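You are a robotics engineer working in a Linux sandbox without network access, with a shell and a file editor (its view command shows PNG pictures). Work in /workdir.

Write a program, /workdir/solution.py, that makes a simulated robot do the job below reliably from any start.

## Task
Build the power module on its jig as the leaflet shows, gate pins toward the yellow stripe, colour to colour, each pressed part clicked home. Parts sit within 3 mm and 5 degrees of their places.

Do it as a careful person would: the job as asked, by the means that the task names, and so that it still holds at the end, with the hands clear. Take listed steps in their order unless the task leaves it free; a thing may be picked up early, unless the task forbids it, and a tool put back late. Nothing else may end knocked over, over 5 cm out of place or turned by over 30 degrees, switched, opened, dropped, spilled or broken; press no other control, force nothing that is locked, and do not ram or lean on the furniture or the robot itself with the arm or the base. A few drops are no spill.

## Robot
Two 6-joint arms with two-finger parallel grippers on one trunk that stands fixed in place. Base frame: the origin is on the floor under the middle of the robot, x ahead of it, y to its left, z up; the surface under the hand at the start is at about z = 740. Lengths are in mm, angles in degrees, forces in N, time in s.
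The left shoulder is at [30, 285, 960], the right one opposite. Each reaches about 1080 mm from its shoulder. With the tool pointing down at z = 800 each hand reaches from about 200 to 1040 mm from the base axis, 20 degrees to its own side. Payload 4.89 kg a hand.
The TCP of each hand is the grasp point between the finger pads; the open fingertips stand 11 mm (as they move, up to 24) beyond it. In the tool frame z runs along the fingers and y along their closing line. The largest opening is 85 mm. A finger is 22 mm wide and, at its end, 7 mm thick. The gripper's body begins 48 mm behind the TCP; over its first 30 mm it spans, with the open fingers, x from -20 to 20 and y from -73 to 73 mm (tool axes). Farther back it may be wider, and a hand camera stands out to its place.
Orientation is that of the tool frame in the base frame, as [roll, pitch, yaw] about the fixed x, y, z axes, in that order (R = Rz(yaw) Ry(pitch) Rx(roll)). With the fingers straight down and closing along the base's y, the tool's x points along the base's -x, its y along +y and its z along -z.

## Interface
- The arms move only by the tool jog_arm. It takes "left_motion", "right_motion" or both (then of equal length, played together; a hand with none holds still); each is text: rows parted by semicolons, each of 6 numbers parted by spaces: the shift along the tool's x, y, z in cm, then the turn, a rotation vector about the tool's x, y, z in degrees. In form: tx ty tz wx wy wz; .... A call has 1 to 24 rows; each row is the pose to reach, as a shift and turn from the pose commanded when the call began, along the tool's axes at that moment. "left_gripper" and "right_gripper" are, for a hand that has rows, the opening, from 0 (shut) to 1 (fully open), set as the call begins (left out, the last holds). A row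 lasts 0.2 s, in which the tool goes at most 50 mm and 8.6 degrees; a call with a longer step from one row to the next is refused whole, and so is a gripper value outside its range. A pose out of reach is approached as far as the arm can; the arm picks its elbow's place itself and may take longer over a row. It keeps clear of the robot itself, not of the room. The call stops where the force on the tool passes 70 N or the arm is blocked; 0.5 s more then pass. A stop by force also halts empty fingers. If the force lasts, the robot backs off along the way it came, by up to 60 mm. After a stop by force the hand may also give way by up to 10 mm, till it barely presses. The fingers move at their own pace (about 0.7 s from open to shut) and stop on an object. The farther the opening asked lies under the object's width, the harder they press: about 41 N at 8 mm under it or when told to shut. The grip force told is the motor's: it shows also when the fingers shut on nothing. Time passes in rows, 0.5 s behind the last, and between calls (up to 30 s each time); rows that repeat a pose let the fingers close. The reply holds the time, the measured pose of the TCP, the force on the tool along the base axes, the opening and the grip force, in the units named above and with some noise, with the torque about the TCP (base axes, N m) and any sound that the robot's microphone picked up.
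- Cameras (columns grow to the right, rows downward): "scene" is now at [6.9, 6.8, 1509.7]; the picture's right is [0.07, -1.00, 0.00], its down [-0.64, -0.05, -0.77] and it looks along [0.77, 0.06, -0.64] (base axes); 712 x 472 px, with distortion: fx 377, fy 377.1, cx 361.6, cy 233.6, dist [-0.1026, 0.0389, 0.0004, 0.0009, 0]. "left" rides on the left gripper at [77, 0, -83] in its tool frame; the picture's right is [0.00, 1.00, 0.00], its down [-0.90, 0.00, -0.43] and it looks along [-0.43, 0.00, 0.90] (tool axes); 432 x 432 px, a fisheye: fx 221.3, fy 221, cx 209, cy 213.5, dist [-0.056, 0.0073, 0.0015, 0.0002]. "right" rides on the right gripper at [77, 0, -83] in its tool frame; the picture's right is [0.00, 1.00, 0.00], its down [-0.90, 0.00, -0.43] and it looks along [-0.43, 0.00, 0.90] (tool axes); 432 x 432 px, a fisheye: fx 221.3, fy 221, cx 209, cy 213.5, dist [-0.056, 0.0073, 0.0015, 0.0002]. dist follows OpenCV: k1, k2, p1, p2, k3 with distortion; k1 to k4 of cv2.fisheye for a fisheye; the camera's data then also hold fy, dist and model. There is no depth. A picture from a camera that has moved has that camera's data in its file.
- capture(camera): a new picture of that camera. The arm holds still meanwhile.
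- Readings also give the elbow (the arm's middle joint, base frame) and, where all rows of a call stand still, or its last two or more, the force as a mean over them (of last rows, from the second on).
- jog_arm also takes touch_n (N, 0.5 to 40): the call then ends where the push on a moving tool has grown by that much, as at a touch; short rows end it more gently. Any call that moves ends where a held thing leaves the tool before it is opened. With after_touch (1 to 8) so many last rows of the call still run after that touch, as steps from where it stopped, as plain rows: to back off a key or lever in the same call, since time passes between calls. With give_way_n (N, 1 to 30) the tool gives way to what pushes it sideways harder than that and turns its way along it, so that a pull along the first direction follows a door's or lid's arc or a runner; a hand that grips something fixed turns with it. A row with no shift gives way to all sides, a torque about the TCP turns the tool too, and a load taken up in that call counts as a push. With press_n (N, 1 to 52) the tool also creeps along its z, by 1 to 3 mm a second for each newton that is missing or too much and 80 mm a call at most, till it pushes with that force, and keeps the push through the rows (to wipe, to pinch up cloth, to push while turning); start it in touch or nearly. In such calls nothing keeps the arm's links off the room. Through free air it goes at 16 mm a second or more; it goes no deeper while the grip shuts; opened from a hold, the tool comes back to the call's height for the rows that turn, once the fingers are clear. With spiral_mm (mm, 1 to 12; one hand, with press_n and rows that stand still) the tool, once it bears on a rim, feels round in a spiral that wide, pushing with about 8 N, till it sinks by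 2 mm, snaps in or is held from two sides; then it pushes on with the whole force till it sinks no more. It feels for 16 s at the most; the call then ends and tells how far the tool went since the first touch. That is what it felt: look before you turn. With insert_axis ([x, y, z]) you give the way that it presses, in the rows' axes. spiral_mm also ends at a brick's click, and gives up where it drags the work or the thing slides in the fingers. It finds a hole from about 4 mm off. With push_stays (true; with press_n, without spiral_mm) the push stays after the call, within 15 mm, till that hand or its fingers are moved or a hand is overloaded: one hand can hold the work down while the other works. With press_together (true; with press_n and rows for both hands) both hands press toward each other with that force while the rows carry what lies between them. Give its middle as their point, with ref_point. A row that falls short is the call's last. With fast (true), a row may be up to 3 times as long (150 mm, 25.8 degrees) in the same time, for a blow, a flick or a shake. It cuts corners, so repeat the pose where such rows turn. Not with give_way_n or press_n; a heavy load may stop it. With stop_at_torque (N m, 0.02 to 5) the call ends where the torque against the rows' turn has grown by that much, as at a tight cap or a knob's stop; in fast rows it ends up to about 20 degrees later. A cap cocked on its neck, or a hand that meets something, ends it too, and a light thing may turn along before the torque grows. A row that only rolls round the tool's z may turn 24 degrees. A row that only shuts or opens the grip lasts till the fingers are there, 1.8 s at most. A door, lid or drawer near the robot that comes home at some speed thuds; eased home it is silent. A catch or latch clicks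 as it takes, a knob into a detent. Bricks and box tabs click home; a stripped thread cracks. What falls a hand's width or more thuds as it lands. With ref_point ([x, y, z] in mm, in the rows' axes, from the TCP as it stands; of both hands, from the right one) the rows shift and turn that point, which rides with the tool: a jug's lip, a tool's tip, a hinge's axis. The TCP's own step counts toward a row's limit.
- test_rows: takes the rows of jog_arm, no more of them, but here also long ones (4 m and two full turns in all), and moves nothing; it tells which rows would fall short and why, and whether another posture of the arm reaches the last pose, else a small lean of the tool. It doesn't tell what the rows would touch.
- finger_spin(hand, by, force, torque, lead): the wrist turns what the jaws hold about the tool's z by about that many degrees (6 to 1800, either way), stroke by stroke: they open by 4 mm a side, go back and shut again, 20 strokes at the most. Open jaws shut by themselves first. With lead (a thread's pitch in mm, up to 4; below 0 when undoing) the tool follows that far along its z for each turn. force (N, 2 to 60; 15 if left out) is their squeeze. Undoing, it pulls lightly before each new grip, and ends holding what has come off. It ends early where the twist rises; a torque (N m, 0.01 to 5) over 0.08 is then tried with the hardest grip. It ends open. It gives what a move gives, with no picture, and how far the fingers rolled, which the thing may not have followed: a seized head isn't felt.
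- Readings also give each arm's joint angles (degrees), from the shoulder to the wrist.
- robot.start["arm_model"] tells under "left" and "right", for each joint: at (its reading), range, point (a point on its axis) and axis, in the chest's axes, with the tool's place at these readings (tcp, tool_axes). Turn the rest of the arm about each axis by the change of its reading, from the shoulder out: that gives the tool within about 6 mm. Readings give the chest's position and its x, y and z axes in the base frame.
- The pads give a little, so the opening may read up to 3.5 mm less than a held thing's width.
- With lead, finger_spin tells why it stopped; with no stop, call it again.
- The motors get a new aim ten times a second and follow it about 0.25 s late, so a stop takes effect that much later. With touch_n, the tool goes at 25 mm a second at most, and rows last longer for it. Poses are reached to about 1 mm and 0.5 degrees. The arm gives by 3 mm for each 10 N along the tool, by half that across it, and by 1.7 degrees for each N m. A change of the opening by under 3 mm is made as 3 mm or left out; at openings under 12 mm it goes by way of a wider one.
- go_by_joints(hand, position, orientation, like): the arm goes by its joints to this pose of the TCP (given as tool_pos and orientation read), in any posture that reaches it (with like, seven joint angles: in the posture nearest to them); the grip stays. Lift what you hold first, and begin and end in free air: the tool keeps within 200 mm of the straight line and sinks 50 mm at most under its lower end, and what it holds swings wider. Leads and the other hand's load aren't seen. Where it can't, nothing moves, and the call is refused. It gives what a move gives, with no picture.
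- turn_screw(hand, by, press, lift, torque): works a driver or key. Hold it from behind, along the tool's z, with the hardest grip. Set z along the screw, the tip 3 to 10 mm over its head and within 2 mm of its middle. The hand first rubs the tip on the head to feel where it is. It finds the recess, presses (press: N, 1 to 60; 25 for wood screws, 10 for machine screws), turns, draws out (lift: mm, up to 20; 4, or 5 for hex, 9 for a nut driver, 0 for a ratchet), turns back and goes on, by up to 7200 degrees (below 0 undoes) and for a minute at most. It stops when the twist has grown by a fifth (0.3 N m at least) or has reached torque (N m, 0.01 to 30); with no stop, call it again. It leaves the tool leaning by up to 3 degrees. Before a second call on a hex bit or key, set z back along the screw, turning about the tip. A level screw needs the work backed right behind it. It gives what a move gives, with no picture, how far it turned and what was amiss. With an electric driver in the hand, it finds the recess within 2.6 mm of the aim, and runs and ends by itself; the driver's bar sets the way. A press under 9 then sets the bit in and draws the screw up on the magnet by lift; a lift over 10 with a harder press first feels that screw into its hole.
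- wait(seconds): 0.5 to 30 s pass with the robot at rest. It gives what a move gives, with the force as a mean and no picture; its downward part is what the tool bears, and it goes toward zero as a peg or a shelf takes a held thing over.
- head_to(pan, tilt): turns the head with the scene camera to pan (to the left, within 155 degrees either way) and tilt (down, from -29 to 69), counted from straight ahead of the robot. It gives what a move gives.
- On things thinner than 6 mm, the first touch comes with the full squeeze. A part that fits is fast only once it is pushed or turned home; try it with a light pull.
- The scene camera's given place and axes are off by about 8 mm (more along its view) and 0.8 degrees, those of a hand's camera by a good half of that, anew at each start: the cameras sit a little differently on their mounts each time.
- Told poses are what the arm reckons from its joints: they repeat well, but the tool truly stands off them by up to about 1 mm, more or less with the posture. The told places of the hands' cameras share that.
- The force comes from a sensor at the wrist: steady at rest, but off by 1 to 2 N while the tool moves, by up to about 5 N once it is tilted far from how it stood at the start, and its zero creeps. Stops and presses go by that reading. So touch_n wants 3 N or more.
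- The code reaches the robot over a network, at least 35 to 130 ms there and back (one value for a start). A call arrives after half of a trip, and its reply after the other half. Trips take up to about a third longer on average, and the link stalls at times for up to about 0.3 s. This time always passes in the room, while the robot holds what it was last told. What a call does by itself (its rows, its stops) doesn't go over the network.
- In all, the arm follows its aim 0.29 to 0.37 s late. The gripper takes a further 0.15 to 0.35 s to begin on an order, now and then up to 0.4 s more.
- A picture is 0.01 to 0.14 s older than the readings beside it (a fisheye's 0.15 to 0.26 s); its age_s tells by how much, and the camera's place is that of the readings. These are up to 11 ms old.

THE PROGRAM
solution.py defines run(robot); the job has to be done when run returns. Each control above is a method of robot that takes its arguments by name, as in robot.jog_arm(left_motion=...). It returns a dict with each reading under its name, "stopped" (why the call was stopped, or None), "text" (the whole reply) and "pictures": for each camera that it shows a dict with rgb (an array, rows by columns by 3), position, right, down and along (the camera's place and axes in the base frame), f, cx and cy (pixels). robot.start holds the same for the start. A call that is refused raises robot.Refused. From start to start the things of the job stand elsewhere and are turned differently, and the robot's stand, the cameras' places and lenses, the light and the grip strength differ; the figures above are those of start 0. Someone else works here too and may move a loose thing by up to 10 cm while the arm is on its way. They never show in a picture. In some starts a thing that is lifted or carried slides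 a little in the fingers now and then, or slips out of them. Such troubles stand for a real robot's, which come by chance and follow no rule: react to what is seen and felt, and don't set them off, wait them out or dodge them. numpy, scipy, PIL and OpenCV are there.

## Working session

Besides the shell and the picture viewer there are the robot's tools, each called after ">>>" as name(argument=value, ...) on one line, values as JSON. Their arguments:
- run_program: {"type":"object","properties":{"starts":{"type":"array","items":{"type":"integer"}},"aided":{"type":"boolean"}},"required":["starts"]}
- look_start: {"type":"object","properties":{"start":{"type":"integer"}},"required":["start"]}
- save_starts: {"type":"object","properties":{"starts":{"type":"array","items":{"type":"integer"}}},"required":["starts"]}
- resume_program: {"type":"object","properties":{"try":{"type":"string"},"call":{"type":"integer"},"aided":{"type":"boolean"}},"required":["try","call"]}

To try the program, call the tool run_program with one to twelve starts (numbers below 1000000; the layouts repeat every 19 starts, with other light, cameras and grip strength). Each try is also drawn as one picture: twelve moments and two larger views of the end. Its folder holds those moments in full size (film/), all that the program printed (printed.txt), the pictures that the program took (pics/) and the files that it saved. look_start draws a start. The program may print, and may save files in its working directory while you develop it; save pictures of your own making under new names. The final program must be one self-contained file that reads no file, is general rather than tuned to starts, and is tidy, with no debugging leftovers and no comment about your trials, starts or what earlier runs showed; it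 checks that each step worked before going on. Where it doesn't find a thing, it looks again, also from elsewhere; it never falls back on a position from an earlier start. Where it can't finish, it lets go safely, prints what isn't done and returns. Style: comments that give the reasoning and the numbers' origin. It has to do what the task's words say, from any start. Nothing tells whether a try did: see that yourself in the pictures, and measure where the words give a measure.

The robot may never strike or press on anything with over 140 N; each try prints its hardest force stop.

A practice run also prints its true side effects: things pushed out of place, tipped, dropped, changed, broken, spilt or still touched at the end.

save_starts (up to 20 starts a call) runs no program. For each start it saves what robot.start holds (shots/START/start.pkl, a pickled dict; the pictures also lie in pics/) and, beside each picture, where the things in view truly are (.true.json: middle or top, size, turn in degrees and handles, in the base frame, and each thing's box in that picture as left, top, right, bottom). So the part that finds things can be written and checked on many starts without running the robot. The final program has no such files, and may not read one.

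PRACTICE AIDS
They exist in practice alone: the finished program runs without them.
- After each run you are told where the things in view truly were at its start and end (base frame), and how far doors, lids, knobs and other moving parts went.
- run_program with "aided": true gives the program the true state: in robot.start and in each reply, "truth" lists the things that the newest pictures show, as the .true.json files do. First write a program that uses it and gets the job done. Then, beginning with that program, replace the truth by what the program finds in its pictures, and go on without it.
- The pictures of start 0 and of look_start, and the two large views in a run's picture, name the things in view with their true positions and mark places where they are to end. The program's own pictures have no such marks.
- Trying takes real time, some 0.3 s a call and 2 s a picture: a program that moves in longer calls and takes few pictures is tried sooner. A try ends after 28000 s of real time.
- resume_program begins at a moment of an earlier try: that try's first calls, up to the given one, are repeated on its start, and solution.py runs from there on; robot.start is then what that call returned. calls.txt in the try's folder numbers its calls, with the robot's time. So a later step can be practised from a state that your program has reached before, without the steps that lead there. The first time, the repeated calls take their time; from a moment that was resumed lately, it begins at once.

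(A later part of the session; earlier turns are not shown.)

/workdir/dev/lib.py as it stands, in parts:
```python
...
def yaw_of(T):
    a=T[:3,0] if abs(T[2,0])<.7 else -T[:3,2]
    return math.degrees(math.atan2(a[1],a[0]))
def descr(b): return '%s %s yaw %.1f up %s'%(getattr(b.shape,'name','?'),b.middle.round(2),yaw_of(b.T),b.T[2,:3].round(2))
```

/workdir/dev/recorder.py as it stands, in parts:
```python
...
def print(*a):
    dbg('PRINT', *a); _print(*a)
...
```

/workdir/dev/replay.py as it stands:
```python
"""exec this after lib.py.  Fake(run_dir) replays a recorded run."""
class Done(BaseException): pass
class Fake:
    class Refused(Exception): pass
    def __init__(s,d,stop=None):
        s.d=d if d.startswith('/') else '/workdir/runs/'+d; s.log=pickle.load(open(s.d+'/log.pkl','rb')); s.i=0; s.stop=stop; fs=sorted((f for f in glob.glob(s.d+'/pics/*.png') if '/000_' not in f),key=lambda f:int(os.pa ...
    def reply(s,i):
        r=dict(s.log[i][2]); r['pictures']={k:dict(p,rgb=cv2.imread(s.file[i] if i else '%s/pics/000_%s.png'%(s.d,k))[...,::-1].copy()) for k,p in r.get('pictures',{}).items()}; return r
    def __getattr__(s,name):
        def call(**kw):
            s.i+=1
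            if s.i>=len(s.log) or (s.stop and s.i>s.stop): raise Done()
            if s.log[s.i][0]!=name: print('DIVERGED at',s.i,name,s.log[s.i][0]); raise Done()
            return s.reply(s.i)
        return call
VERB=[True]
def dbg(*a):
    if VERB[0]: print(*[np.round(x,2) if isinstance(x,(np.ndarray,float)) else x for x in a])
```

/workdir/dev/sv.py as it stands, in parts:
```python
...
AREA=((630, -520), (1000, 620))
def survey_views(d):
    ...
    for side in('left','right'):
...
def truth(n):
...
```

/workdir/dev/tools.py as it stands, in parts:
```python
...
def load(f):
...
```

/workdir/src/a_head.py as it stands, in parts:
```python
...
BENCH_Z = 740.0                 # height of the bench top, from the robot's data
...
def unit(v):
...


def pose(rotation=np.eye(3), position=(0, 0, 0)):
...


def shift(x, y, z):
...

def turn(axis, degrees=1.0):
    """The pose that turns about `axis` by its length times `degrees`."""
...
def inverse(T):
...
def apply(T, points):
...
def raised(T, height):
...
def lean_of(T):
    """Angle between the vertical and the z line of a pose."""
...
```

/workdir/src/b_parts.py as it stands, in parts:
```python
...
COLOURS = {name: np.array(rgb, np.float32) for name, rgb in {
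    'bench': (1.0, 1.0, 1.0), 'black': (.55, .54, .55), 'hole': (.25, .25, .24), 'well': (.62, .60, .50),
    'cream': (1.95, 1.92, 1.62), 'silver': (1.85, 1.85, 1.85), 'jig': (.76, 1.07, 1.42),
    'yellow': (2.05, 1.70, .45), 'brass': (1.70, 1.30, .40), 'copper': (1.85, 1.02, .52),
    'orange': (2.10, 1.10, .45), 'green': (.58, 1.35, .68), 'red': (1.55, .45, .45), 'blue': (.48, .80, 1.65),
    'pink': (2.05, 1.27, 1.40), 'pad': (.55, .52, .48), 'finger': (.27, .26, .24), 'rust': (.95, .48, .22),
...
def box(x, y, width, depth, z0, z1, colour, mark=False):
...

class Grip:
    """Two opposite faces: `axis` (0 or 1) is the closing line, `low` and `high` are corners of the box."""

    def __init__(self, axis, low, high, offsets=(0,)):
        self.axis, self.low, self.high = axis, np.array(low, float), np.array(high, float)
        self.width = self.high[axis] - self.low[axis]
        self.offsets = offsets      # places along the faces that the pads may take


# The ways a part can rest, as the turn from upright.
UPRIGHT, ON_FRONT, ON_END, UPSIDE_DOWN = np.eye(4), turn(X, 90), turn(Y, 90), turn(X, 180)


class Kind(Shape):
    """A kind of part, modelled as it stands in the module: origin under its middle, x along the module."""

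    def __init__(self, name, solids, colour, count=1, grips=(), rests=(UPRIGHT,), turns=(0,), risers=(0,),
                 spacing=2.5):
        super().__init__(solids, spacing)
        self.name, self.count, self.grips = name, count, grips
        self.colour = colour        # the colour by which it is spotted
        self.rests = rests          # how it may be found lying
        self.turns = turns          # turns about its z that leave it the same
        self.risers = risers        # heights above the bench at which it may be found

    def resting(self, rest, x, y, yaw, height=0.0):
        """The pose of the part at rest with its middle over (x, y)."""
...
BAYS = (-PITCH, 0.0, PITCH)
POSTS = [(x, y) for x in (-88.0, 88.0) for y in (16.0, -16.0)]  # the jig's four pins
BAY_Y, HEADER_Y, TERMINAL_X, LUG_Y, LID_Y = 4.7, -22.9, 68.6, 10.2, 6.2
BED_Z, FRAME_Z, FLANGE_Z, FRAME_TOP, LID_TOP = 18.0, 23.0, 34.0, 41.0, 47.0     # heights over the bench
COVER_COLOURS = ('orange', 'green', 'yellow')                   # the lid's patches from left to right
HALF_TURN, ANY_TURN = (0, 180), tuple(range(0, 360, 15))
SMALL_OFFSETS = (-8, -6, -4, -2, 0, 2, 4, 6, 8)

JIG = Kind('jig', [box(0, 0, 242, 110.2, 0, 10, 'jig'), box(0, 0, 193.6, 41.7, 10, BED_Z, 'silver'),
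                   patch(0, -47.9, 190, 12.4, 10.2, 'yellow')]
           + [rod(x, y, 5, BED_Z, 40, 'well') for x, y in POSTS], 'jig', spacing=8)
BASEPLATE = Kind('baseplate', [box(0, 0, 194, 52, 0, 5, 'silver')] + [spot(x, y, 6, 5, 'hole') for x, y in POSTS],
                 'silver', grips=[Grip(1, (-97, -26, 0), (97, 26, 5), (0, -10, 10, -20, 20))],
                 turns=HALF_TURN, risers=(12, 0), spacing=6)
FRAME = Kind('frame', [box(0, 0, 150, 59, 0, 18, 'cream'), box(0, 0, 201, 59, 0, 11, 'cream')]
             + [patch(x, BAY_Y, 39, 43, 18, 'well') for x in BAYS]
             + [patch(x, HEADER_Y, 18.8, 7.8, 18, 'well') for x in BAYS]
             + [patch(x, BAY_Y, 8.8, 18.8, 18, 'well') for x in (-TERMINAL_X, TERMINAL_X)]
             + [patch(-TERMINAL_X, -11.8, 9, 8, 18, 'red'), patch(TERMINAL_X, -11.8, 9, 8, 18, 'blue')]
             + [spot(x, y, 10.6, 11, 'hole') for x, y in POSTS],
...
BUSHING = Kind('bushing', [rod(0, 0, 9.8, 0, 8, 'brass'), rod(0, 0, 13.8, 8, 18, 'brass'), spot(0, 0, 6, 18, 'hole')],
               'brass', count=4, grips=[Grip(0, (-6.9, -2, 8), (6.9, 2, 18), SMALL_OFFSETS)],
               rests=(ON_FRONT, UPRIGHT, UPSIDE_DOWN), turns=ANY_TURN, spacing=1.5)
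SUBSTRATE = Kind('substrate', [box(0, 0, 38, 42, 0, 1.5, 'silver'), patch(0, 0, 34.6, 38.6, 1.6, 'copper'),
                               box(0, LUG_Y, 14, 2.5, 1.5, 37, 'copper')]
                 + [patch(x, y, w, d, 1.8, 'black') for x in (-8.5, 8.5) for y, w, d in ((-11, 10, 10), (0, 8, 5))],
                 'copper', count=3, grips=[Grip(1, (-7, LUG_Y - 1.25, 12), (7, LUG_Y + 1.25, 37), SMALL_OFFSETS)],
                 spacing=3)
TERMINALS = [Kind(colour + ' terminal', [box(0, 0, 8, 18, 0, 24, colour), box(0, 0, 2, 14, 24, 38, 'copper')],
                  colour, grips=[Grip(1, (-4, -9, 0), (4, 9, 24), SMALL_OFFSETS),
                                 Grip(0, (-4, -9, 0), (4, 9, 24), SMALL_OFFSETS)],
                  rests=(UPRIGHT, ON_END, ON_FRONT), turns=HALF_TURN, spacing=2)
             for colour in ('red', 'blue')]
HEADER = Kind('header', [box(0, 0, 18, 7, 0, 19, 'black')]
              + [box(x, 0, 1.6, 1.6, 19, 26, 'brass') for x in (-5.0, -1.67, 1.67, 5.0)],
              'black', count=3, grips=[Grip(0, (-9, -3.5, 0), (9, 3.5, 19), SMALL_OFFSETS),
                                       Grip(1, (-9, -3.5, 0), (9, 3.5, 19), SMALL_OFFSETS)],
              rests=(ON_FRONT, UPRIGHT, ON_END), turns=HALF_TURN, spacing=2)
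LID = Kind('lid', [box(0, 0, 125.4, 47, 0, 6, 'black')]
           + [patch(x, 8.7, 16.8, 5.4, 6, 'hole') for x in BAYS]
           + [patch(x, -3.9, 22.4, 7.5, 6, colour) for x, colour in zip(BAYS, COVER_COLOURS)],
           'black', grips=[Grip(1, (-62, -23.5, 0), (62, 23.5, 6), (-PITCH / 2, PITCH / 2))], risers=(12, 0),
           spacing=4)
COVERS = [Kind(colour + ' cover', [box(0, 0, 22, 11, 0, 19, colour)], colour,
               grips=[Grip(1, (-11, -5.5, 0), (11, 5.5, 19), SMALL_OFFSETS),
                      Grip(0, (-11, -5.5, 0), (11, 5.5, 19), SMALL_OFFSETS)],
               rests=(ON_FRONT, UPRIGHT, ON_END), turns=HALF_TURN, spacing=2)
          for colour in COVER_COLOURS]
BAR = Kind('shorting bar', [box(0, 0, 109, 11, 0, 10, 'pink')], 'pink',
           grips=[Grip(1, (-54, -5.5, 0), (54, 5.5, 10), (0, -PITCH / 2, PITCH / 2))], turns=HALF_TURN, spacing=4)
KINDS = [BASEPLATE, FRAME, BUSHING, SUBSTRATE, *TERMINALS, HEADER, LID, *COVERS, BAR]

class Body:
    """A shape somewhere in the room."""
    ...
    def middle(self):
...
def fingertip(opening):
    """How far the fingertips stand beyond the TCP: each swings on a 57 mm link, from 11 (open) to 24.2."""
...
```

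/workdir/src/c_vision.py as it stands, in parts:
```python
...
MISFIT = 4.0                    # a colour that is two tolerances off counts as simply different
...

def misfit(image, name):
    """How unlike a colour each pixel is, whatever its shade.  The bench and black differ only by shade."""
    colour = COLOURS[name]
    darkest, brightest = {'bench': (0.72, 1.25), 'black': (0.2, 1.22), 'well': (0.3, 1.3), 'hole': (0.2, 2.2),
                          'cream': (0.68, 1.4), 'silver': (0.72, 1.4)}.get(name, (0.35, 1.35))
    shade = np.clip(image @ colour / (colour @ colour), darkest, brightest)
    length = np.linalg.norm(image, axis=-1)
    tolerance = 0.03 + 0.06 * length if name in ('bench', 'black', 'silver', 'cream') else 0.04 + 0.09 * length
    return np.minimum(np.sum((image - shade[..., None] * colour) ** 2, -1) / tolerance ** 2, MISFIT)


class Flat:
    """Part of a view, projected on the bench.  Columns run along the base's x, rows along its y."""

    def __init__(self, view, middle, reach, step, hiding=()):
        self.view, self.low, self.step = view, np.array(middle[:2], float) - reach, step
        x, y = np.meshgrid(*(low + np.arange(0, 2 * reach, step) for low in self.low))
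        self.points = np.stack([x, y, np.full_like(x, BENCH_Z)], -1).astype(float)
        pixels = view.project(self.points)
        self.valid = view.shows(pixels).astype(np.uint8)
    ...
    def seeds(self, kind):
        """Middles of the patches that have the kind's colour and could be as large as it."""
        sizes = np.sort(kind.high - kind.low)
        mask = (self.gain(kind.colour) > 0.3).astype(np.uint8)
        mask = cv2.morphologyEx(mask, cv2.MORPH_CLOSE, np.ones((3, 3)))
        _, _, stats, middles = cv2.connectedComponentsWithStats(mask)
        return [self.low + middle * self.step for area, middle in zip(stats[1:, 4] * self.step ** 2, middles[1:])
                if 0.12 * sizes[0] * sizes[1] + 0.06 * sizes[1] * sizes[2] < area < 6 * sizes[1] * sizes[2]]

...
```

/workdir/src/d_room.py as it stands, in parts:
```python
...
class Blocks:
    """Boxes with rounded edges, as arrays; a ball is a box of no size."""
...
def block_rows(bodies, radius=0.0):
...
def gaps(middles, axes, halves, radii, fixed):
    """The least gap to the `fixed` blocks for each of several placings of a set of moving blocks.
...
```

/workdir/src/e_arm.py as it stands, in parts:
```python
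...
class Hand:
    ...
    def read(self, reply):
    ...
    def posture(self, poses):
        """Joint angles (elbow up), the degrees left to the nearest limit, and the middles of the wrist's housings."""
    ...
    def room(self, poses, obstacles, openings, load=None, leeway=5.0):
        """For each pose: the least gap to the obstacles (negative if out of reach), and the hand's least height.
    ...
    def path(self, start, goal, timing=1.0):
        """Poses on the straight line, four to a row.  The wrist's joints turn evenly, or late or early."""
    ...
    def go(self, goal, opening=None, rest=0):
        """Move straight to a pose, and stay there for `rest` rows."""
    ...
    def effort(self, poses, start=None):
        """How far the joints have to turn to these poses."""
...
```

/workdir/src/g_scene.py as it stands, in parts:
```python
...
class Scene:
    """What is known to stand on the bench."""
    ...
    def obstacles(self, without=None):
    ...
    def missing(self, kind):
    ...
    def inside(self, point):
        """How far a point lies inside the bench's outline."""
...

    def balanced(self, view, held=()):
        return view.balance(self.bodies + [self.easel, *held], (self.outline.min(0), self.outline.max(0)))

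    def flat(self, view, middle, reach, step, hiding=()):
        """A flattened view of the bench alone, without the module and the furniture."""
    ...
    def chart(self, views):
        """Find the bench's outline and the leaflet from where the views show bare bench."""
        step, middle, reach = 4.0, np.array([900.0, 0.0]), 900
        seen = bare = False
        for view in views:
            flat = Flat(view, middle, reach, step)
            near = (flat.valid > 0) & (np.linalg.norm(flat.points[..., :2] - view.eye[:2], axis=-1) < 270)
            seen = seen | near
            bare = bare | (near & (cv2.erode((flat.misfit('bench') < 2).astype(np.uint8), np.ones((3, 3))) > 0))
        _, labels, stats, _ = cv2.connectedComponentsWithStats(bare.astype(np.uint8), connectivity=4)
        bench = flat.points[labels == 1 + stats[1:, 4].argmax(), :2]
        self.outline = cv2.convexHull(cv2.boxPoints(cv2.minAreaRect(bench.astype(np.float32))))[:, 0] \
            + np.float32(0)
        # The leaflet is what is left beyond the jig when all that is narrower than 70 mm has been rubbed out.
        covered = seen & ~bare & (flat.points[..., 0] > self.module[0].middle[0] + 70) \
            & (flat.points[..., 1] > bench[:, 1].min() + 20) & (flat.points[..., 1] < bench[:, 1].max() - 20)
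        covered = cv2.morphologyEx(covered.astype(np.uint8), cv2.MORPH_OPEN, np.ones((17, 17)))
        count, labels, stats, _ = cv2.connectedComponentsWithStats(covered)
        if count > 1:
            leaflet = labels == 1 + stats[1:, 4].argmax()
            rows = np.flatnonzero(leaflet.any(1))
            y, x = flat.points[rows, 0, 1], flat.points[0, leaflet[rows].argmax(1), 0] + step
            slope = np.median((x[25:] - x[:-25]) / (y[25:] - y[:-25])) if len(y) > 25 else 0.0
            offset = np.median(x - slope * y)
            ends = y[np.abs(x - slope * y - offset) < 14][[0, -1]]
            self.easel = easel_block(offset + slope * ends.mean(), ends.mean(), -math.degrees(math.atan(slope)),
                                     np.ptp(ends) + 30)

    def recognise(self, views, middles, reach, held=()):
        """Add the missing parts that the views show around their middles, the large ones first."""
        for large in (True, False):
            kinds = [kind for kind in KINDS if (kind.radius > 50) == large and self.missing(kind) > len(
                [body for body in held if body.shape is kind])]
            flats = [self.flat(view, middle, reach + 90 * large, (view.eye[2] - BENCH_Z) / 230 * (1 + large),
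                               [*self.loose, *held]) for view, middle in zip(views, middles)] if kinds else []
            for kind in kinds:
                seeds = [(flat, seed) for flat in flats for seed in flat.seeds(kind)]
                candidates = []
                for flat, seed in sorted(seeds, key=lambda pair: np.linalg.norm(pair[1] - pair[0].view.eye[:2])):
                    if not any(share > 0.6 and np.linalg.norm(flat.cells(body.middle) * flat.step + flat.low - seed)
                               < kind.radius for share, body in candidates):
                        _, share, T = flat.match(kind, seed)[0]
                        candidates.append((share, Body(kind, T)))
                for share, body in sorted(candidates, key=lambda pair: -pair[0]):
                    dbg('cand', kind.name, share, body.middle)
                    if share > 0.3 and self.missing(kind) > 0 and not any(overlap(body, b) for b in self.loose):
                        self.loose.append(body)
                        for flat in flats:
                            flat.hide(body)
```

View /tmp/a.png

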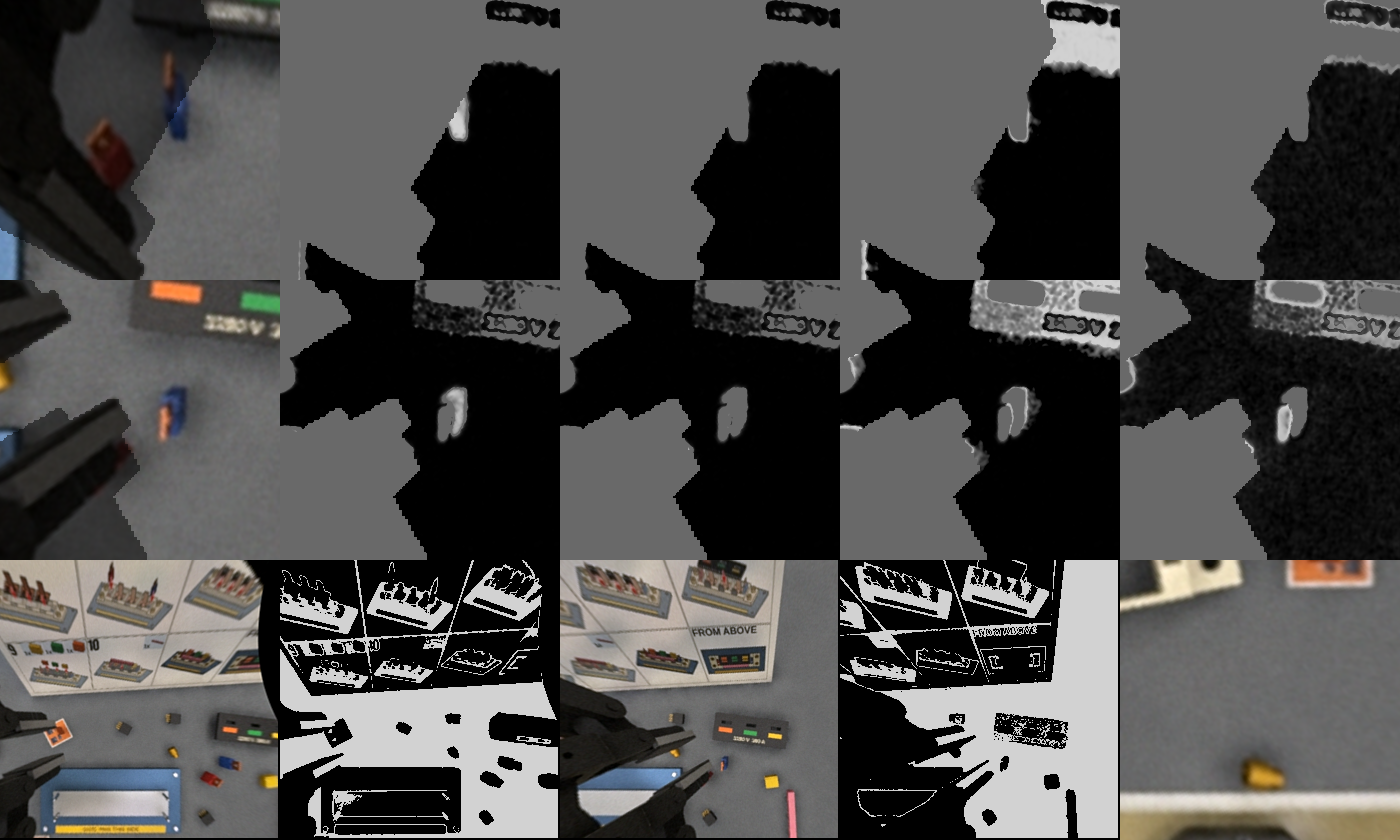

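```bash
cd /workdir; python - <<'E'
s=open('src/c_vision.py').read()
a=s.index("def misfit(image, name):"); b=s.index("class Flat:")
s=s[:a]+'''# Least and most brightness of the dull colours, as multiples of the bench's.  Black parts shine up to 0.7.
SHADES = {'bench': (0.80, 1.25), 'black': (0.1, 0.68), 'well': (0.15, 0.8), 'hole': (0.05, 0.55),
          'cream': (1.25, 2.6), 'silver': (1.33, 2.6), 'pink': (0.75, 2.1)}


def misfit(image, name):
    """How unlike a colour each pixel is.  Shade and a blur with grey are forgiven, a wrong hue is not."""
    colour, light = COLOURS[name], image.mean(-1)
    darkest, brightest = SHADES.get(name, (0.25 * colour.mean(), 1.35 * colour.mean()))
    tint, tints = colour / colour.mean() - 1, image - light[..., None]
    depth = np.clip(tints @ tint / (tint @ tint + 1e-3), 0.5 * light, 1.4 * light)
    tolerance = 0.03 + 0.05 * light + 0.08 * depth * np.linalg.norm(tint)
    return np.minimum(np.sum((tints - depth[..., None] * tint) ** 2, -1) / tolerance ** 2
                      + ((light - np.clip(light, darkest, brightest)) / (0.02 + 0.06 * light)) ** 2, MISFIT)


'''+s[b:]
s=s.replace("if 0.12 * sizes[0] * sizes[1] + 0.06 * sizes[1] * sizes[2] < area < 6 * sizes[1] * sizes[2]]","if 0.2 * footprint < area < 6 * sizes[1] * sizes[2]]")
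s=s.replace("        sizes = np.sort(kind.high - kind.low)\n","        sizes, footprint = np.sort(kind.high - kind.low), np.prod((kind.high - kind.low)[:2])\n")
open('src/c_vision.py','w').write(s)
s=open('src/g_scene.py').read()
s=s.replace("""        bench = flat.points[labels == 1 + stats[1:, 4].argmax(), :2]
        self.outline = cv2.convexHull(cv2.boxPoints(cv2.minAreaRect(bench.astype(np.float32))))[:, 0] \\
            + np.float32(0)
""","""        bare = labels == 1 + stats[1:, 4].argmax()
        bench = flat.points[bare, :2]
        centre, size, angle = cv2.minAreaRect(bench.astype(np.float32))
        self.outline = cv2.boxPoints((centre, (size[0] + 16, size[1] + 16), angle))     # with its white rim
""")
open('src/g_scene.py','w').write(s)
E
cat > /tmp/t7.py <<'E'
exec(open('dev/sv.py').read())
for d in sys.argv[1:]:
    n=int(d.split('start')[1])
    D,H,vs=survey_views(d); sc=Scene(); sc.module=[Body(JIG,D['jig'])]; t=time.time()
    sc.chart(vs); print(d,sc.outline.min(0).round(),sc.outline.max(0).round(),sc.easel.T[:2,3].round(),round(yaw_of(sc.easel.T)),sc.easel.shape.high[1])
    log=[]; dbg=lambda *a: log.append(a)
    sc.recognise(vs,[v.eye for v in vs],200); print(' t %.0f'%(time.time()-t),'n',len(log),'missing',[k.name for k in KINDS if sc.missing(k)],end=' ')
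    for k in KINDS:
        tr=[a[2] for a in log if a[1]==k.name and any(b.shape is k and np.allclose(b.middle,a[3]) for b in sc.loose)]
        fa=[a[2] for a in log if a[1]==k.name and not any(b.shape is k and np.linalg.norm(b.middle-a[3])<k.radius for b in sc.loose)]
        print('%s %d/%d'%(k.name[:4],100*min(tr,default=0),100*max(fa,default=0)),end='; ')
    print()
    for t in truth(n):
        b=min(sc.loose,key=lambda b:np.linalg.norm(b.middle-t['centre'])); e=np.linalg.norm(b.middle-t['centre']); p=180 if len(b.shape.turns)==2 and t['tilt']==0 or 'cover' in t['name'] else 360; dy=(yaw_of(b.T)-t['yaw']+p/2)%p-p/2
        if e>3.5 or abs(dy)>8: print('  ',t['name'],t['centre'],t['yaw'],descr(b))
E
python /tmp/t7.py 009_start{0,3,17}
```

```text
009_start0 [ 608. -712.] [1224.  640.] [1038.  -36.] 0 227.0
 t 17 n 108 missing [] base 54/9; fram 63/8; bush 80/61; subs 64/-20; red  73/40; blue 77/0; head 69/47; lid 63/17; oran 83/7; gree 87/0; yell 79/-4; shor 80/3; 
009_start3 [ 612. -640.] [1228.  740.] [1039.  -21.] 2 229.0
 t 14 n 98 missing [] base 59/6; fram 71/5; bush 80/56; subs 56/-22; red  62/36; blue 76/0; head 66/42; lid 73/16; oran 83/7; gree 88/0; yell 83/-6; shor 87/8; 
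009_start17 [ 608. -640.] [1224.  740.] [1049.   99.] 9 219.0
 t 19 n 120 missing [] base 73/18; fram 60/12; bush 71/53; subs 61/-22; red  81/37; blue 76/0; head 74/37; lid 69/15; oran 86/6; gree 88/0; yell 83/0; shor 79/1; 
   corner bushing [753.0, 50.0, 747.0] -160.0 bushing [752.91  50.01 746.9 ] yaw 180.0 up [0. 1. 0.]
   blue supply terminal [760.0, -79.0, 759.0] -79.0 blue terminal [760.56 -80.21 759.  ] yaw 85.0 up [0. 0. 1.]
```

```bash
cd /workdir; python - <<'E'
s=open('src/b_parts.py').read()
a=s.index("class Grip:"); b=s.index("# The ways a part can rest")
s=s[:a]+'''class Grip:
    """Two opposite faces of a box: `axis` (0, 1 or 2) is the closing line, `low` and `high` are its corners.

    `offsets` are the places along the faces that the pads may take, `spin` turns the box about the part's z.
    A grip that is only `for_carrying` holds the part well enough to move it, but not to press it home.
    """

    def __init__(self, axis, low, high, offsets=range(-14, 15, 2), spin=0, for_carrying=False):
        low, high, R = np.array(low, float), np.array(high, float), turn(Z, spin)[:3, :3]
        self.line, self.middle, self.width = R[:, axis], R @ (low + high) / 2, high[axis] - low[axis]
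        self.offsets, self.for_carrying = np.array(offsets, float), for_carrying
        spans = [np.arange(a + 0.5, b) - (a + b) / 2 if i != axis else [0] for i, (a, b) in enumerate(zip(low, high))]
        self.face = np.array(list(itertools.product(*spans))) @ R.T         # a point for each square millimetre


'''+s[b:]
s=s.replace("SMALL_OFFSETS = (-8, -6, -4, -2, 0, 2, 4, 6, 8)\n","")
s=s.replace("HALF_TURN, ANY_TURN = (0, 180), tuple(range(0, 360, 15))","HALF_TURN, ANY_TURN = (0, 180), (0, 90, 180, 270)")
s=s.replace("grips=[Grip(0, (-6.9, -2, 8), (6.9, 2, 18), SMALL_OFFSETS)],","grips=[Grip(0, (-6.9, -2, 8), (6.9, 2, 18), spin=spin) for spin in (0, 45, 90, 135)]\n               + [Grip(2, (-4, -4, 0), (4, 4, 18), for_carrying=True)],")
s=s.replace("grips=[Grip(1, (-7, LUG_Y - 1.25, 12), (7, LUG_Y + 1.25, 37), SMALL_OFFSETS)],\n                 spacing=3)","spacing=3,\n                 grips=[Grip(axis, (-7, LUG_Y - 1.25, 12), (7, LUG_Y + 1.25, 37), for_carrying=axis == 0) for axis in (1, 0)])")
s=s.replace("""grips=[Grip(1, (-4, -9, 0), (4, 9, 24), SMALL_OFFSETS),
                                 Grip(0, (-4, -9, 0), (4, 9, 24), SMALL_OFFSETS)],""","grips=[Grip(axis, (-4, -9, 0), (4, 9, 24)) for axis in (0, 1)],")
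s=s.replace("""grips=[Grip(0, (-9, -3.5, 0), (9, 3.5, 19), SMALL_OFFSETS),
                                       Grip(1, (-9, -3.5, 0), (9, 3.5, 19), SMALL_OFFSETS)],""","""grips=[Grip(axis, (-9, -3.5, 0), (9, 3.5, 19)) for axis in (0, 1)]
              + [Grip(2, (-6, -3.5, 0), (6, 3.5, 26), for_carrying=True)],""")
s=s.replace("""grips=[Grip(1, (-11, -5.5, 0), (11, 5.5, 19), SMALL_OFFSETS),
                      Grip(0, (-11, -5.5, 0), (11, 5.5, 19), SMALL_OFFSETS)],""","grips=[Grip(axis, (-11, -5.5, 0), (11, 5.5, 19), for_carrying=axis == 2) for axis in (0, 1, 2)],")
s=s.replace("box(0, 0, 109, 11, 0, 10, 'pink')","box(0, 0, 109, 11, 0, 12, 'pink')").replace("(54, 5.5, 10)","(54, 5.5, 12)")
s=s.replace("KINDS = [BASEPLATE, FRAME, BUSHING, SUBSTRATE, *TERMINALS, HEADER, LID, *COVERS, BAR]","KINDS = [FRAME, BASEPLATE, LID, BAR, SUBSTRATE, *COVERS, *TERMINALS, BUSHING, HEADER]     # the plainest to see first")
s=s.replace("        self.name, self.count, self.grips = name, count, grips\n","        self.name, self.count, self.grips = name, count, grips\n        self.large = self.radius > 50\n")
open('src/b_parts.py','w').write(s)
s=open('src/g_scene.py').read()
s=s.replace("(kind.radius > 50) == large","kind.large == large")
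open('src/g_scene.py','w').write(s)
E
cat > src/h_plan.py <<'E'
# ---------------------------------------------------------------------------------------------- planning

STEEPEST = 61.0                 # the hand leans no further than this: its wrist would meet the bench
LEAST_GAP = 1.0


class Seat:
    """A part's place in the module: over the jig's or the frame's origin, whichever is its `base`."""

    def __init__(self, kind, base, x, y, z, entry, floor, press):
        self.kind, self.base, self.offset = kind, base, shift(x, y, z)
        self.entry = entry          # how far above its place the part can first touch the module
        self.floor = floor          # the fingertips stay above this height of the part
        self.press = press          # the push that takes it home; 0 if it only lies there


def floor_of(T, spare):
    """The bench as a plane in a part's own frame, `spare` higher: the normal, and the level along it."""
    return (*T[2, :3].round(3), round(BENCH_Z - T[2, 3] + spare, 1))


@functools.lru_cache(maxsize=400)
def grasps(kind, grip, floors, steepest):
    """Tool poses, in the part's frame, that take it by a grip and keep the fingertips above each floor.

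    The closing line stays level.  Only for a plate, which has no other grip to offer when it lies far away,
    may it slope.  Returns the poses and their merits, the best first.
    """
    normals, levels = np.array(floors)[:, :3], np.array(floors)[:, 3]
    poses, merits = [], []
    slopes_ = (0, -6, 6, -12, 12, -18, 18) if kind.large and min(steepest) > 45 else (0,)
    for angle, slope in itertools.product(np.arange(-60, 61, 7.5), slopes_):
        along = apply(turn(grip.line, angle), -unit(normals[0] - grip.line * (normals[0] @ grip.line)))
        leans = np.degrees(np.arccos(np.clip(-normals @ along, -1, 1)))
        if np.abs(normals @ grip.line).max() > 0.1 or np.any(leans > steepest):
            continue
        across = np.cross(grip.line, along)
        u, v = grip.face @ along, grip.face @ across
        lag = grip.width / 2 * abs(math.sin(math.radians(slope)))       # one fingertip is behind the other
        for offset in grip.offsets:
            corners = grip.middle + np.outer((offset - 11, offset + 11), across)
            deepest = min(np.min((levels - corners @ normals.T) / (normals @ along)) - 1.5 * lag,
                          u[np.abs(v - offset) <= 11].max(initial=-99) + 4 + lag,
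                          np.min((kind.corners - grip.middle) @ along) + 34 + 99 * kind.large)
            for depth in (deepest, deepest - 4):
                held = (np.abs(v - offset) <= 11) & (u < depth - lag) & (u > depth - 36)
                share = held.sum() / min(len(u), 130)
                if share > 0.2:
                    merit = 3 * min(share, 0.7) - 0.08 * abs(offset if kind.large else v[held].mean()) ** 0.9 \
                        - 0.02 * abs(offset) - 0.1 * (deepest - depth) - np.sum(leans ** 2) / 3000 - 0.15 * abs(slope)
                    T = pose(np.c_[across, grip.line, along], grip.middle + offset * across) @ turn(X, slope) \
                        @ shift(0, 0, depth - fingertip(grip.width))
                    poses += [T, T @ turn(Z, 180)]
                    merits += [merit] * 2
    order = np.argsort(merits, kind='stable')[::-1]
    return np.array(poses).reshape(-1, 4, 4)[order], np.array(merits)[order]


class Move:
    """One pick and place: `grasp` is the tool in the part's frame, `target` where the part is to go."""

    def __init__(self, hand, grip, spare, grasp, target, merit, final=False):
        self.hand, self.grip, self.grasp, self.target, self.merit, self.final = hand, grip, grasp, target, merit, final
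        self.opening = opening_for(grip, spare)


def opening_for(grip, spare):
    """An opening that leaves `spare` on either side.  Under 12 mm the fingers would go by way of a wider one."""
    return max(14.0, grip.width + 2 * spare)


class Planner:
    """Finds the first of the fewest moves that bring a loose part into its seat.

    The last move takes the part from above, so that the push goes straight along the fingers.  The moves
    before it set the part down on a free spot: nearer, turned, upright, or within the other hand's reach.
    """

    def __init__(self, scene, hands, part, seat, target):
        self.scene, self.hands, self.part, self.kind, self.seat = scene, hands, part, part.shape, seat
        self.targets = [target @ turn(Z, angle) for angle in self.kind.turns]
        self.obstacles = scene.obstacles(without=part)
        self.known = {}

    def comfort(self, hand, poses, openings, load=None):
        """A merit for the room around each pose; minus infinity where the hand cannot go there and leave."""
        gap = hand.room(poses, self.obstacles, openings, load)[0]
        leeway = np.minimum(hand.posture(poses)[1], hand.posture(raised(poses, 55))[1] + 3)
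        return np.where((gap > LEAST_GAP) & (leeway > 5), -1.2 / np.clip(gap, 1, 12) - 4 / np.clip(leeway, 5, 25), -np.inf)

    def picks(self, hand, grip, T, poses, merits, count):
        """The best grasps that can be taken at pose T: (grasps, merits, spare room beside the pads)."""
        for spare in (4.5, 2.5):
            total = merits + self.comfort(hand, T @ poses, (grip.width, opening_for(grip, spare))) + 0.2 * spare
            best = [i for i in np.argsort(-total)[:count] if np.isfinite(total[i])]
            if best:
                return poses[best], total[best], spare
        return poses[:0], merits[:0], 0

    def seatings(self, floor):
        """For each hand and grip, the grasps that fit at the seat.  The hand leans only if it has to."""
        if floor not in self.known:
            for steepest in (1, 16, 31):
                self.known[floor] = found = []
                for hand, grip, target in itertools.product(self.hands, self.kind.grips, self.targets):
                    poses, merits = grasps(self.kind, grip, (floor, (0, 0, 1, self.seat.floor)), (steepest,) * 2)
                    if len(poses) and not grip.for_carrying:
                        merits = merits + self.comfort(hand, target @ poses, (grip.width, opening_for(grip, 2.5)))
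                        # The camera should hang over the module, not beyond its end.
                        eyes = apply(inverse(self.scene.module[0].T), (target @ poses @ hand.mount)[:, :3, 3])
                        merits -= np.maximum(np.abs(eyes[:, 0]) - 90, 0) / 60
                        fits = np.isfinite(merits)
                        if fits.any():
                            found.append((hand, grip, target, poses[fits], merits[fits]))
                if found:
                    break
        return self.known[floor]

    def insertion(self, T):
        if T[2, 2] < 0.9:
            return None
        moves = []
        for hand, grip, target, poses, merits in self.seatings(floor_of(T, 0.7)):
            poses, merits, spare = self.picks(hand, grip, T, poses, merits, 1)
            moves += [Move(hand, grip, spare, grasp, target, merit, True) for grasp, merit in zip(poses, merits)]
        return max(moves, key=lambda move: move.merit, default=None)

    @functools.cached_property
    def spots(self):
        """Free places on the bench, roomy ones near the way from the part to the module first."""
        points = np.array([(x, y, BENCH_Z) for x in range(640, 941, 12) for y in range(-520, 621, 12)])
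        local = np.einsum('fij,nfi->nfj', self.obstacles.axes, points[:, None] - self.obstacles.middles)
        free = np.linalg.norm(local - np.clip(local, -self.obstacles.halves, self.obstacles.halves), axis=-1).min(1)
        edge = np.array([self.scene.inside(point) for point in points])
        way = np.linalg.norm(points - self.part.middle, axis=1) + np.linalg.norm(points - self.targets[0][:3, 3], axis=1)
        merit = np.minimum(free, self.kind.radius + 45) + np.minimum(edge, 90) / 3 - way / 20 \
            - np.maximum(points[:, 0] - 760, 0) / 8
        merit[(free < min(self.kind.radius, 30) + 8) | (edge < 45)] = -np.inf
        chosen = []
        while len(chosen) < 12 and np.isfinite(merit.max()):
            chosen.append(points[merit.argmax()])
            merit[np.linalg.norm(points - chosen[-1], axis=1) < 55] = -np.inf
        return chosen

    def transfers(self, T, spot, rest):
        """The best move from pose T to each of a dozen ways of resting on a spot."""
        targets = np.array([self.kind.resting(rest, *spot[:2], yaw) for yaw in range(0, 360, 30)])
        free = np.array([self.scene.fits(Body(self.kind, target), self.obstacles) for target in targets])
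        best = {}
        for hand, grip in itertools.product(self.hands, self.kind.grips):
            key = (hand, grip, T.tobytes(), rest.tobytes())
            if key not in self.known:
                floors = (floor_of(T, 0.7), floor_of(targets[0], 1.2 - 9 * (T[2, 3] > BENCH_Z + 8 and self.kind.large)))
                self.known[key] = self.picks(hand, grip, T, *grasps(self.kind, grip, floors, (STEEPEST,) * 2), 40)
            poses, merits, spare = self.known[key]
            if len(poses) and free.any():
                placed = (targets[free][:, None] @ poses).reshape(-1, 4, 4)
                total = merits + self.comfort(hand, placed, (grip.width, opening_for(grip, 3))).reshape(-1, len(poses))
                total -= hand.effort(placed, T @ poses[0]).reshape(total.shape) / 500 + 0.5 * grip.for_carrying
                for index, row in zip(np.flatnonzero(free), total):
                    if np.isfinite(row.max()) and (index not in best or row.max() > best[index].merit):
                        best[index] = Move(hand, grip, spare, poses[row.argmax()], targets[index], row.max())
        return list(best.values())

    def first_move(self, T, stops, spots):
        """The best first move from pose T if the part is set down `stops` times, with the merit of the whole way."""
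        key = (T.tobytes(), stops)
        if key not in self.known:
            self.known[key] = self.insertion(T) if stops == 0 else None
            lying = pose(turn(Z, -heading_of(T))[:3, :3] @ T[:3, :3])
            rests = [UPRIGHT] if stops == 1 else [lying if T[2, 2] > -0.9 else ON_FRONT]
            for spot, rest in itertools.product(spots if stops else [], rests):
                moves = []
                for move in self.transfers(T, spot, rest):
                    after = self.first_move(move.target, stops - 1, [spot] + self.spots[:4])
                    if after:
                        move.merit += after.merit - 0.3 * (after.hand is not move.hand)
                        moves.append(move)
                if moves:
                    self.known[key] = max(moves, key=lambda move: move.merit)
                    break
        return self.known[key]

    def plan(self):
        for stops in range(4):
            move = self.first_move(self.part.T, stops, self.spots if stops else [])
            if move:
                dbg('plan', self.kind.name, 'stops', stops, move.hand.side, 'w', move.grip.width, 'lean', lean_of(self.part.T @ move.grasp),
                    lean_of(move.target @ move.grasp), 'to', move.target[:3, 3], 'merit', move.merit)
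                return move
        return None

E
python - <<'E'
s=open('/workdir/src/a_head.py').read()
s=s.rstrip('\n')+'''


def heading_of(T):
    """The direction on the bench of a pose's x, or of its z if the x stands upright."""
    line = T[:3, 0] if abs(T[2, 0]) < 0.7 else T[:3, 2]
    return math.degrees(math.atan2(line[1], line[0]))
'''
open('/workdir/src/a_head.py','w').write(s)
s=open('/workdir/src/g_scene.py').read()
s=s.replace('''    def balanced(self''','''    def fits(self, body, obstacles):
        """Whether a part could be set down there, clear of the rest and of the bench's edges."""
        own = Blocks(block_rows([body]))
        return gaps(own.middles[None], own.axes[None], own.halves, own.radii, obstacles)[0] > 6 \\
            and min(self.inside(corner) for corner in apply(body.T, body.shape.solids[0].corners)) > 15

    def balanced(self''')
open('/workdir/src/g_scene.py','w').write(s)
E
cat > src/i_job.py <<'E'
# ---------------------------------------------------------------------------------------------- the job

# The leaflet's steps in their order.
SEATS = ([Seat(BASEPLATE, JIG, 0, 0, BED_Z, 22, -4, 0), Seat(FRAME, JIG, 0, 0, FRAME_Z, 17, 1, 0)]
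         + [Seat(BUSHING, JIG, *POSTS[i], FLANGE_Z - 8, 14, 9.5, 30) for i in (0, 3, 1, 2)]
         + [Seat(SUBSTRATE, FRAME, x, BAY_Y, 0, 18, 21, 0) for x in BAYS]
         + [Seat(kind, FRAME, x, BAY_Y, 6, 12, 14, 30) for kind, x in zip(TERMINALS, (-TERMINAL_X, TERMINAL_X))]
         + [Seat(HEADER, FRAME, x, HEADER_Y, 6, 12, 13.5, 30) for x in BAYS]
         + [Seat(LID, FRAME, 0, LID_Y, 18, 19, 1.2, 30)]
         + [Seat(kind, FRAME, x, BAY_Y + LUG_Y, 24, 13, 7, 30) for kind, x in zip(COVERS, BAYS)]
         + [Seat(BAR, FRAME, 0, HEADER_Y, 25, 7, 3, 30)])

E
cat > /tmp/t9.py <<'E'
exec(open('dev/sv.py').read())
import copy
for d in sys.argv[1:]:
    D,H,vs=survey_views(d); f='/tmp/sc_%s.pkl'%d; VERB[0]=False
    sc=Scene(); sc.module=[Body(JIG,D['jig'])]; sc.chart(vs)
    if not os.path.exists(f):
        sc.recognise(vs,[v.eye for v in vs],200); pickle.dump([(KINDS.index(b.shape),b.T) for b in sc.loose],open(f,'wb'))
    sc.loose=[Body(KINDS[i],T) for i,T in pickle.load(open(f,'rb'))]
    print(d); 
    for seat in SEATS:
        base=[b for b in sc.module if b.shape is seat.base][0]; target=base.T@seat.offset
        part=[b for b in sc.loose if b.shape is seat.kind][0]; out='%-9.9s (%d,%d):'%(seat.kind.name,*part.middle[:2])
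        for k in range(5):
            t=time.time(); m=Planner(sc,list(H.values()),part,seat,target).plan()
            if m is None: out+=' NONE %.0fs'%(time.time()-t); break
            out+=' %s w%d %d/%d'%(m.hand.side[0],m.grip.width,lean_of(part.T@m.grasp),lean_of(m.target@m.grasp))+(' seat' if m.final else ' (%d,%d)'%tuple(m.target[:2,3]))+' %.1fs;'%(time.time()-t)
            part.T=m.target
            if m.final: break
        print(out); sc.loose.remove(part); part.T=target; sc.module.append(part)
E
python /tmp/t9.py 009_start{17,3}
```

```text
009_start17
baseplate (930,374): l w52 0/0 seat 0.0s;
frame     (827,376): l w59 0/0 seat 0.0s;
bushing   (656,143): l w13 45/45 (712,200) 0.3s; l w13 0/0 seat 0.1s;
bushing   (929,-319): r w13 45/45 (772,-208) 0.4s; r w13 0/0 seat 0.2s;
bushing   (849,-157): l w13 45/45 (700,-52) 0.3s; l w13 0/0 seat 0.1s;
bushing   (752,50): r w18 0/0 (704,-44) 1.3s; r w13 45/45 (700,-52) 0.6s; r w13 0/0 seat 0.2s;
substrate (928,63): l w2 14/14 (748,248) 0.3s; l w2 0/0 seat 0.0s;
substrate (711,115): l w2 0/0 seat 0.0s;
substrate (671,446): l w2 0/0 seat 0.0s;
red termi (814,-103): l w8 0/0 seat 0.1s;
blue term (760,-80): l w18 0/0 seat 0.1s;
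header    (723,-155): l w18 45/45 (712,-112) 0.2s; l w7 0/0 seat 0.0s;
header    (966,-2): r w26 22/22 (700,105) 0.5s; l w18 45/45 (700,92) 0.2s; l w7 0/0 seat 0.1s;
header    (782,-304): r w18 45/45 (712,-172) 0.3s; l w7 0/0 seat 0.1s;
lid       (997,-204): r w47 11/11 (868,-232) 0.1s; r w47 0/0 seat 0.0s;
orange co (677,11): l w22 45/45 (700,20) 0.2s; l w11 0/0 seat 0.1s;
green cov (780,-139): l w22 7/7 (768,-131) 1.6s; l w22 52/37 (760,-136) 0.5s; l w11 0/0 seat 0.1s;
yellow co (738,-268): r w22 52/37 (748,-244) 0.3s; r w11 0/0 seat 0.1s;
shorting  (913,-83): r w11 0/0 seat 0.0s;
009_start3
baseplate (915,353): l w52 0/0 seat 0.0s;
frame     (727,331): l w59 0/0 seat 0.0s;
bushing   (624,214): l w13 45/45 (712,260) 0.2s; l w13 0/0 seat 0.1s;
bushing   (824,265): l w13 45/45 (760,260) 0.3s; l w13 0/0 seat 0.2s;
bushing   (903,-60): r w13 7/7 (707,72) 1.1s; l w13 45/45 (700,68) 0.3s; l w13 0/0 seat 0.1s;
bushing   (722,-124): r w13 45/45 (712,-112) 0.5s; r w13 0/0 seat 0.2s;
substrate (649,490): l w2 0/0 seat 0.0s;
substrate (735,181): l w2 0/0 seat 0.0s;
substrate (937,145): l w2 7/7 (748,248) 0.3s; l w2 0/0 seat 0.0s;
red termi (860,-117): r w8 0/0 (700,8) 0.6s; l w18 0/0 seat 0.0s;
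blue term (887,-148): r w18 0/0 seat 0.1s;
header    (947,27): l w26 14/14 (706,56) 0.5s; l w18 45/45 (700,68) 0.2s; l w7 0/0 seat 0.1s;
header    (788,-121): r w18 0/0 (766,-124) 0.6s; r w18 45/45 (760,-136) 0.3s; r w7 0/0 seat 0.1s;
header    (963,-59): r w26 15/15 (766,-124) 0.5s; r w18 45/45 (760,-136) 0.2s; r w7 0/0 seat 0.1s;
lid       (941,-194): r w47 0/0 seat 0.0s;
orange co (663,-214): r w22 60/30 (712,-136) 0.2s; l w11 0/0 seat 0.1s;
green cov (639,-320): r w22 59/30 (712,-184) 0.5s; l w11 0/0 seat 0.1s;
yellow co (851,-231): r w22 0/0 (755,-127) 1.0s; r w22 52/37 (760,-136) 0.3s; r w11 0/0 seat 0.1s;
shorting  (781,-268): r w11 0/0 seat 0.0s;
```

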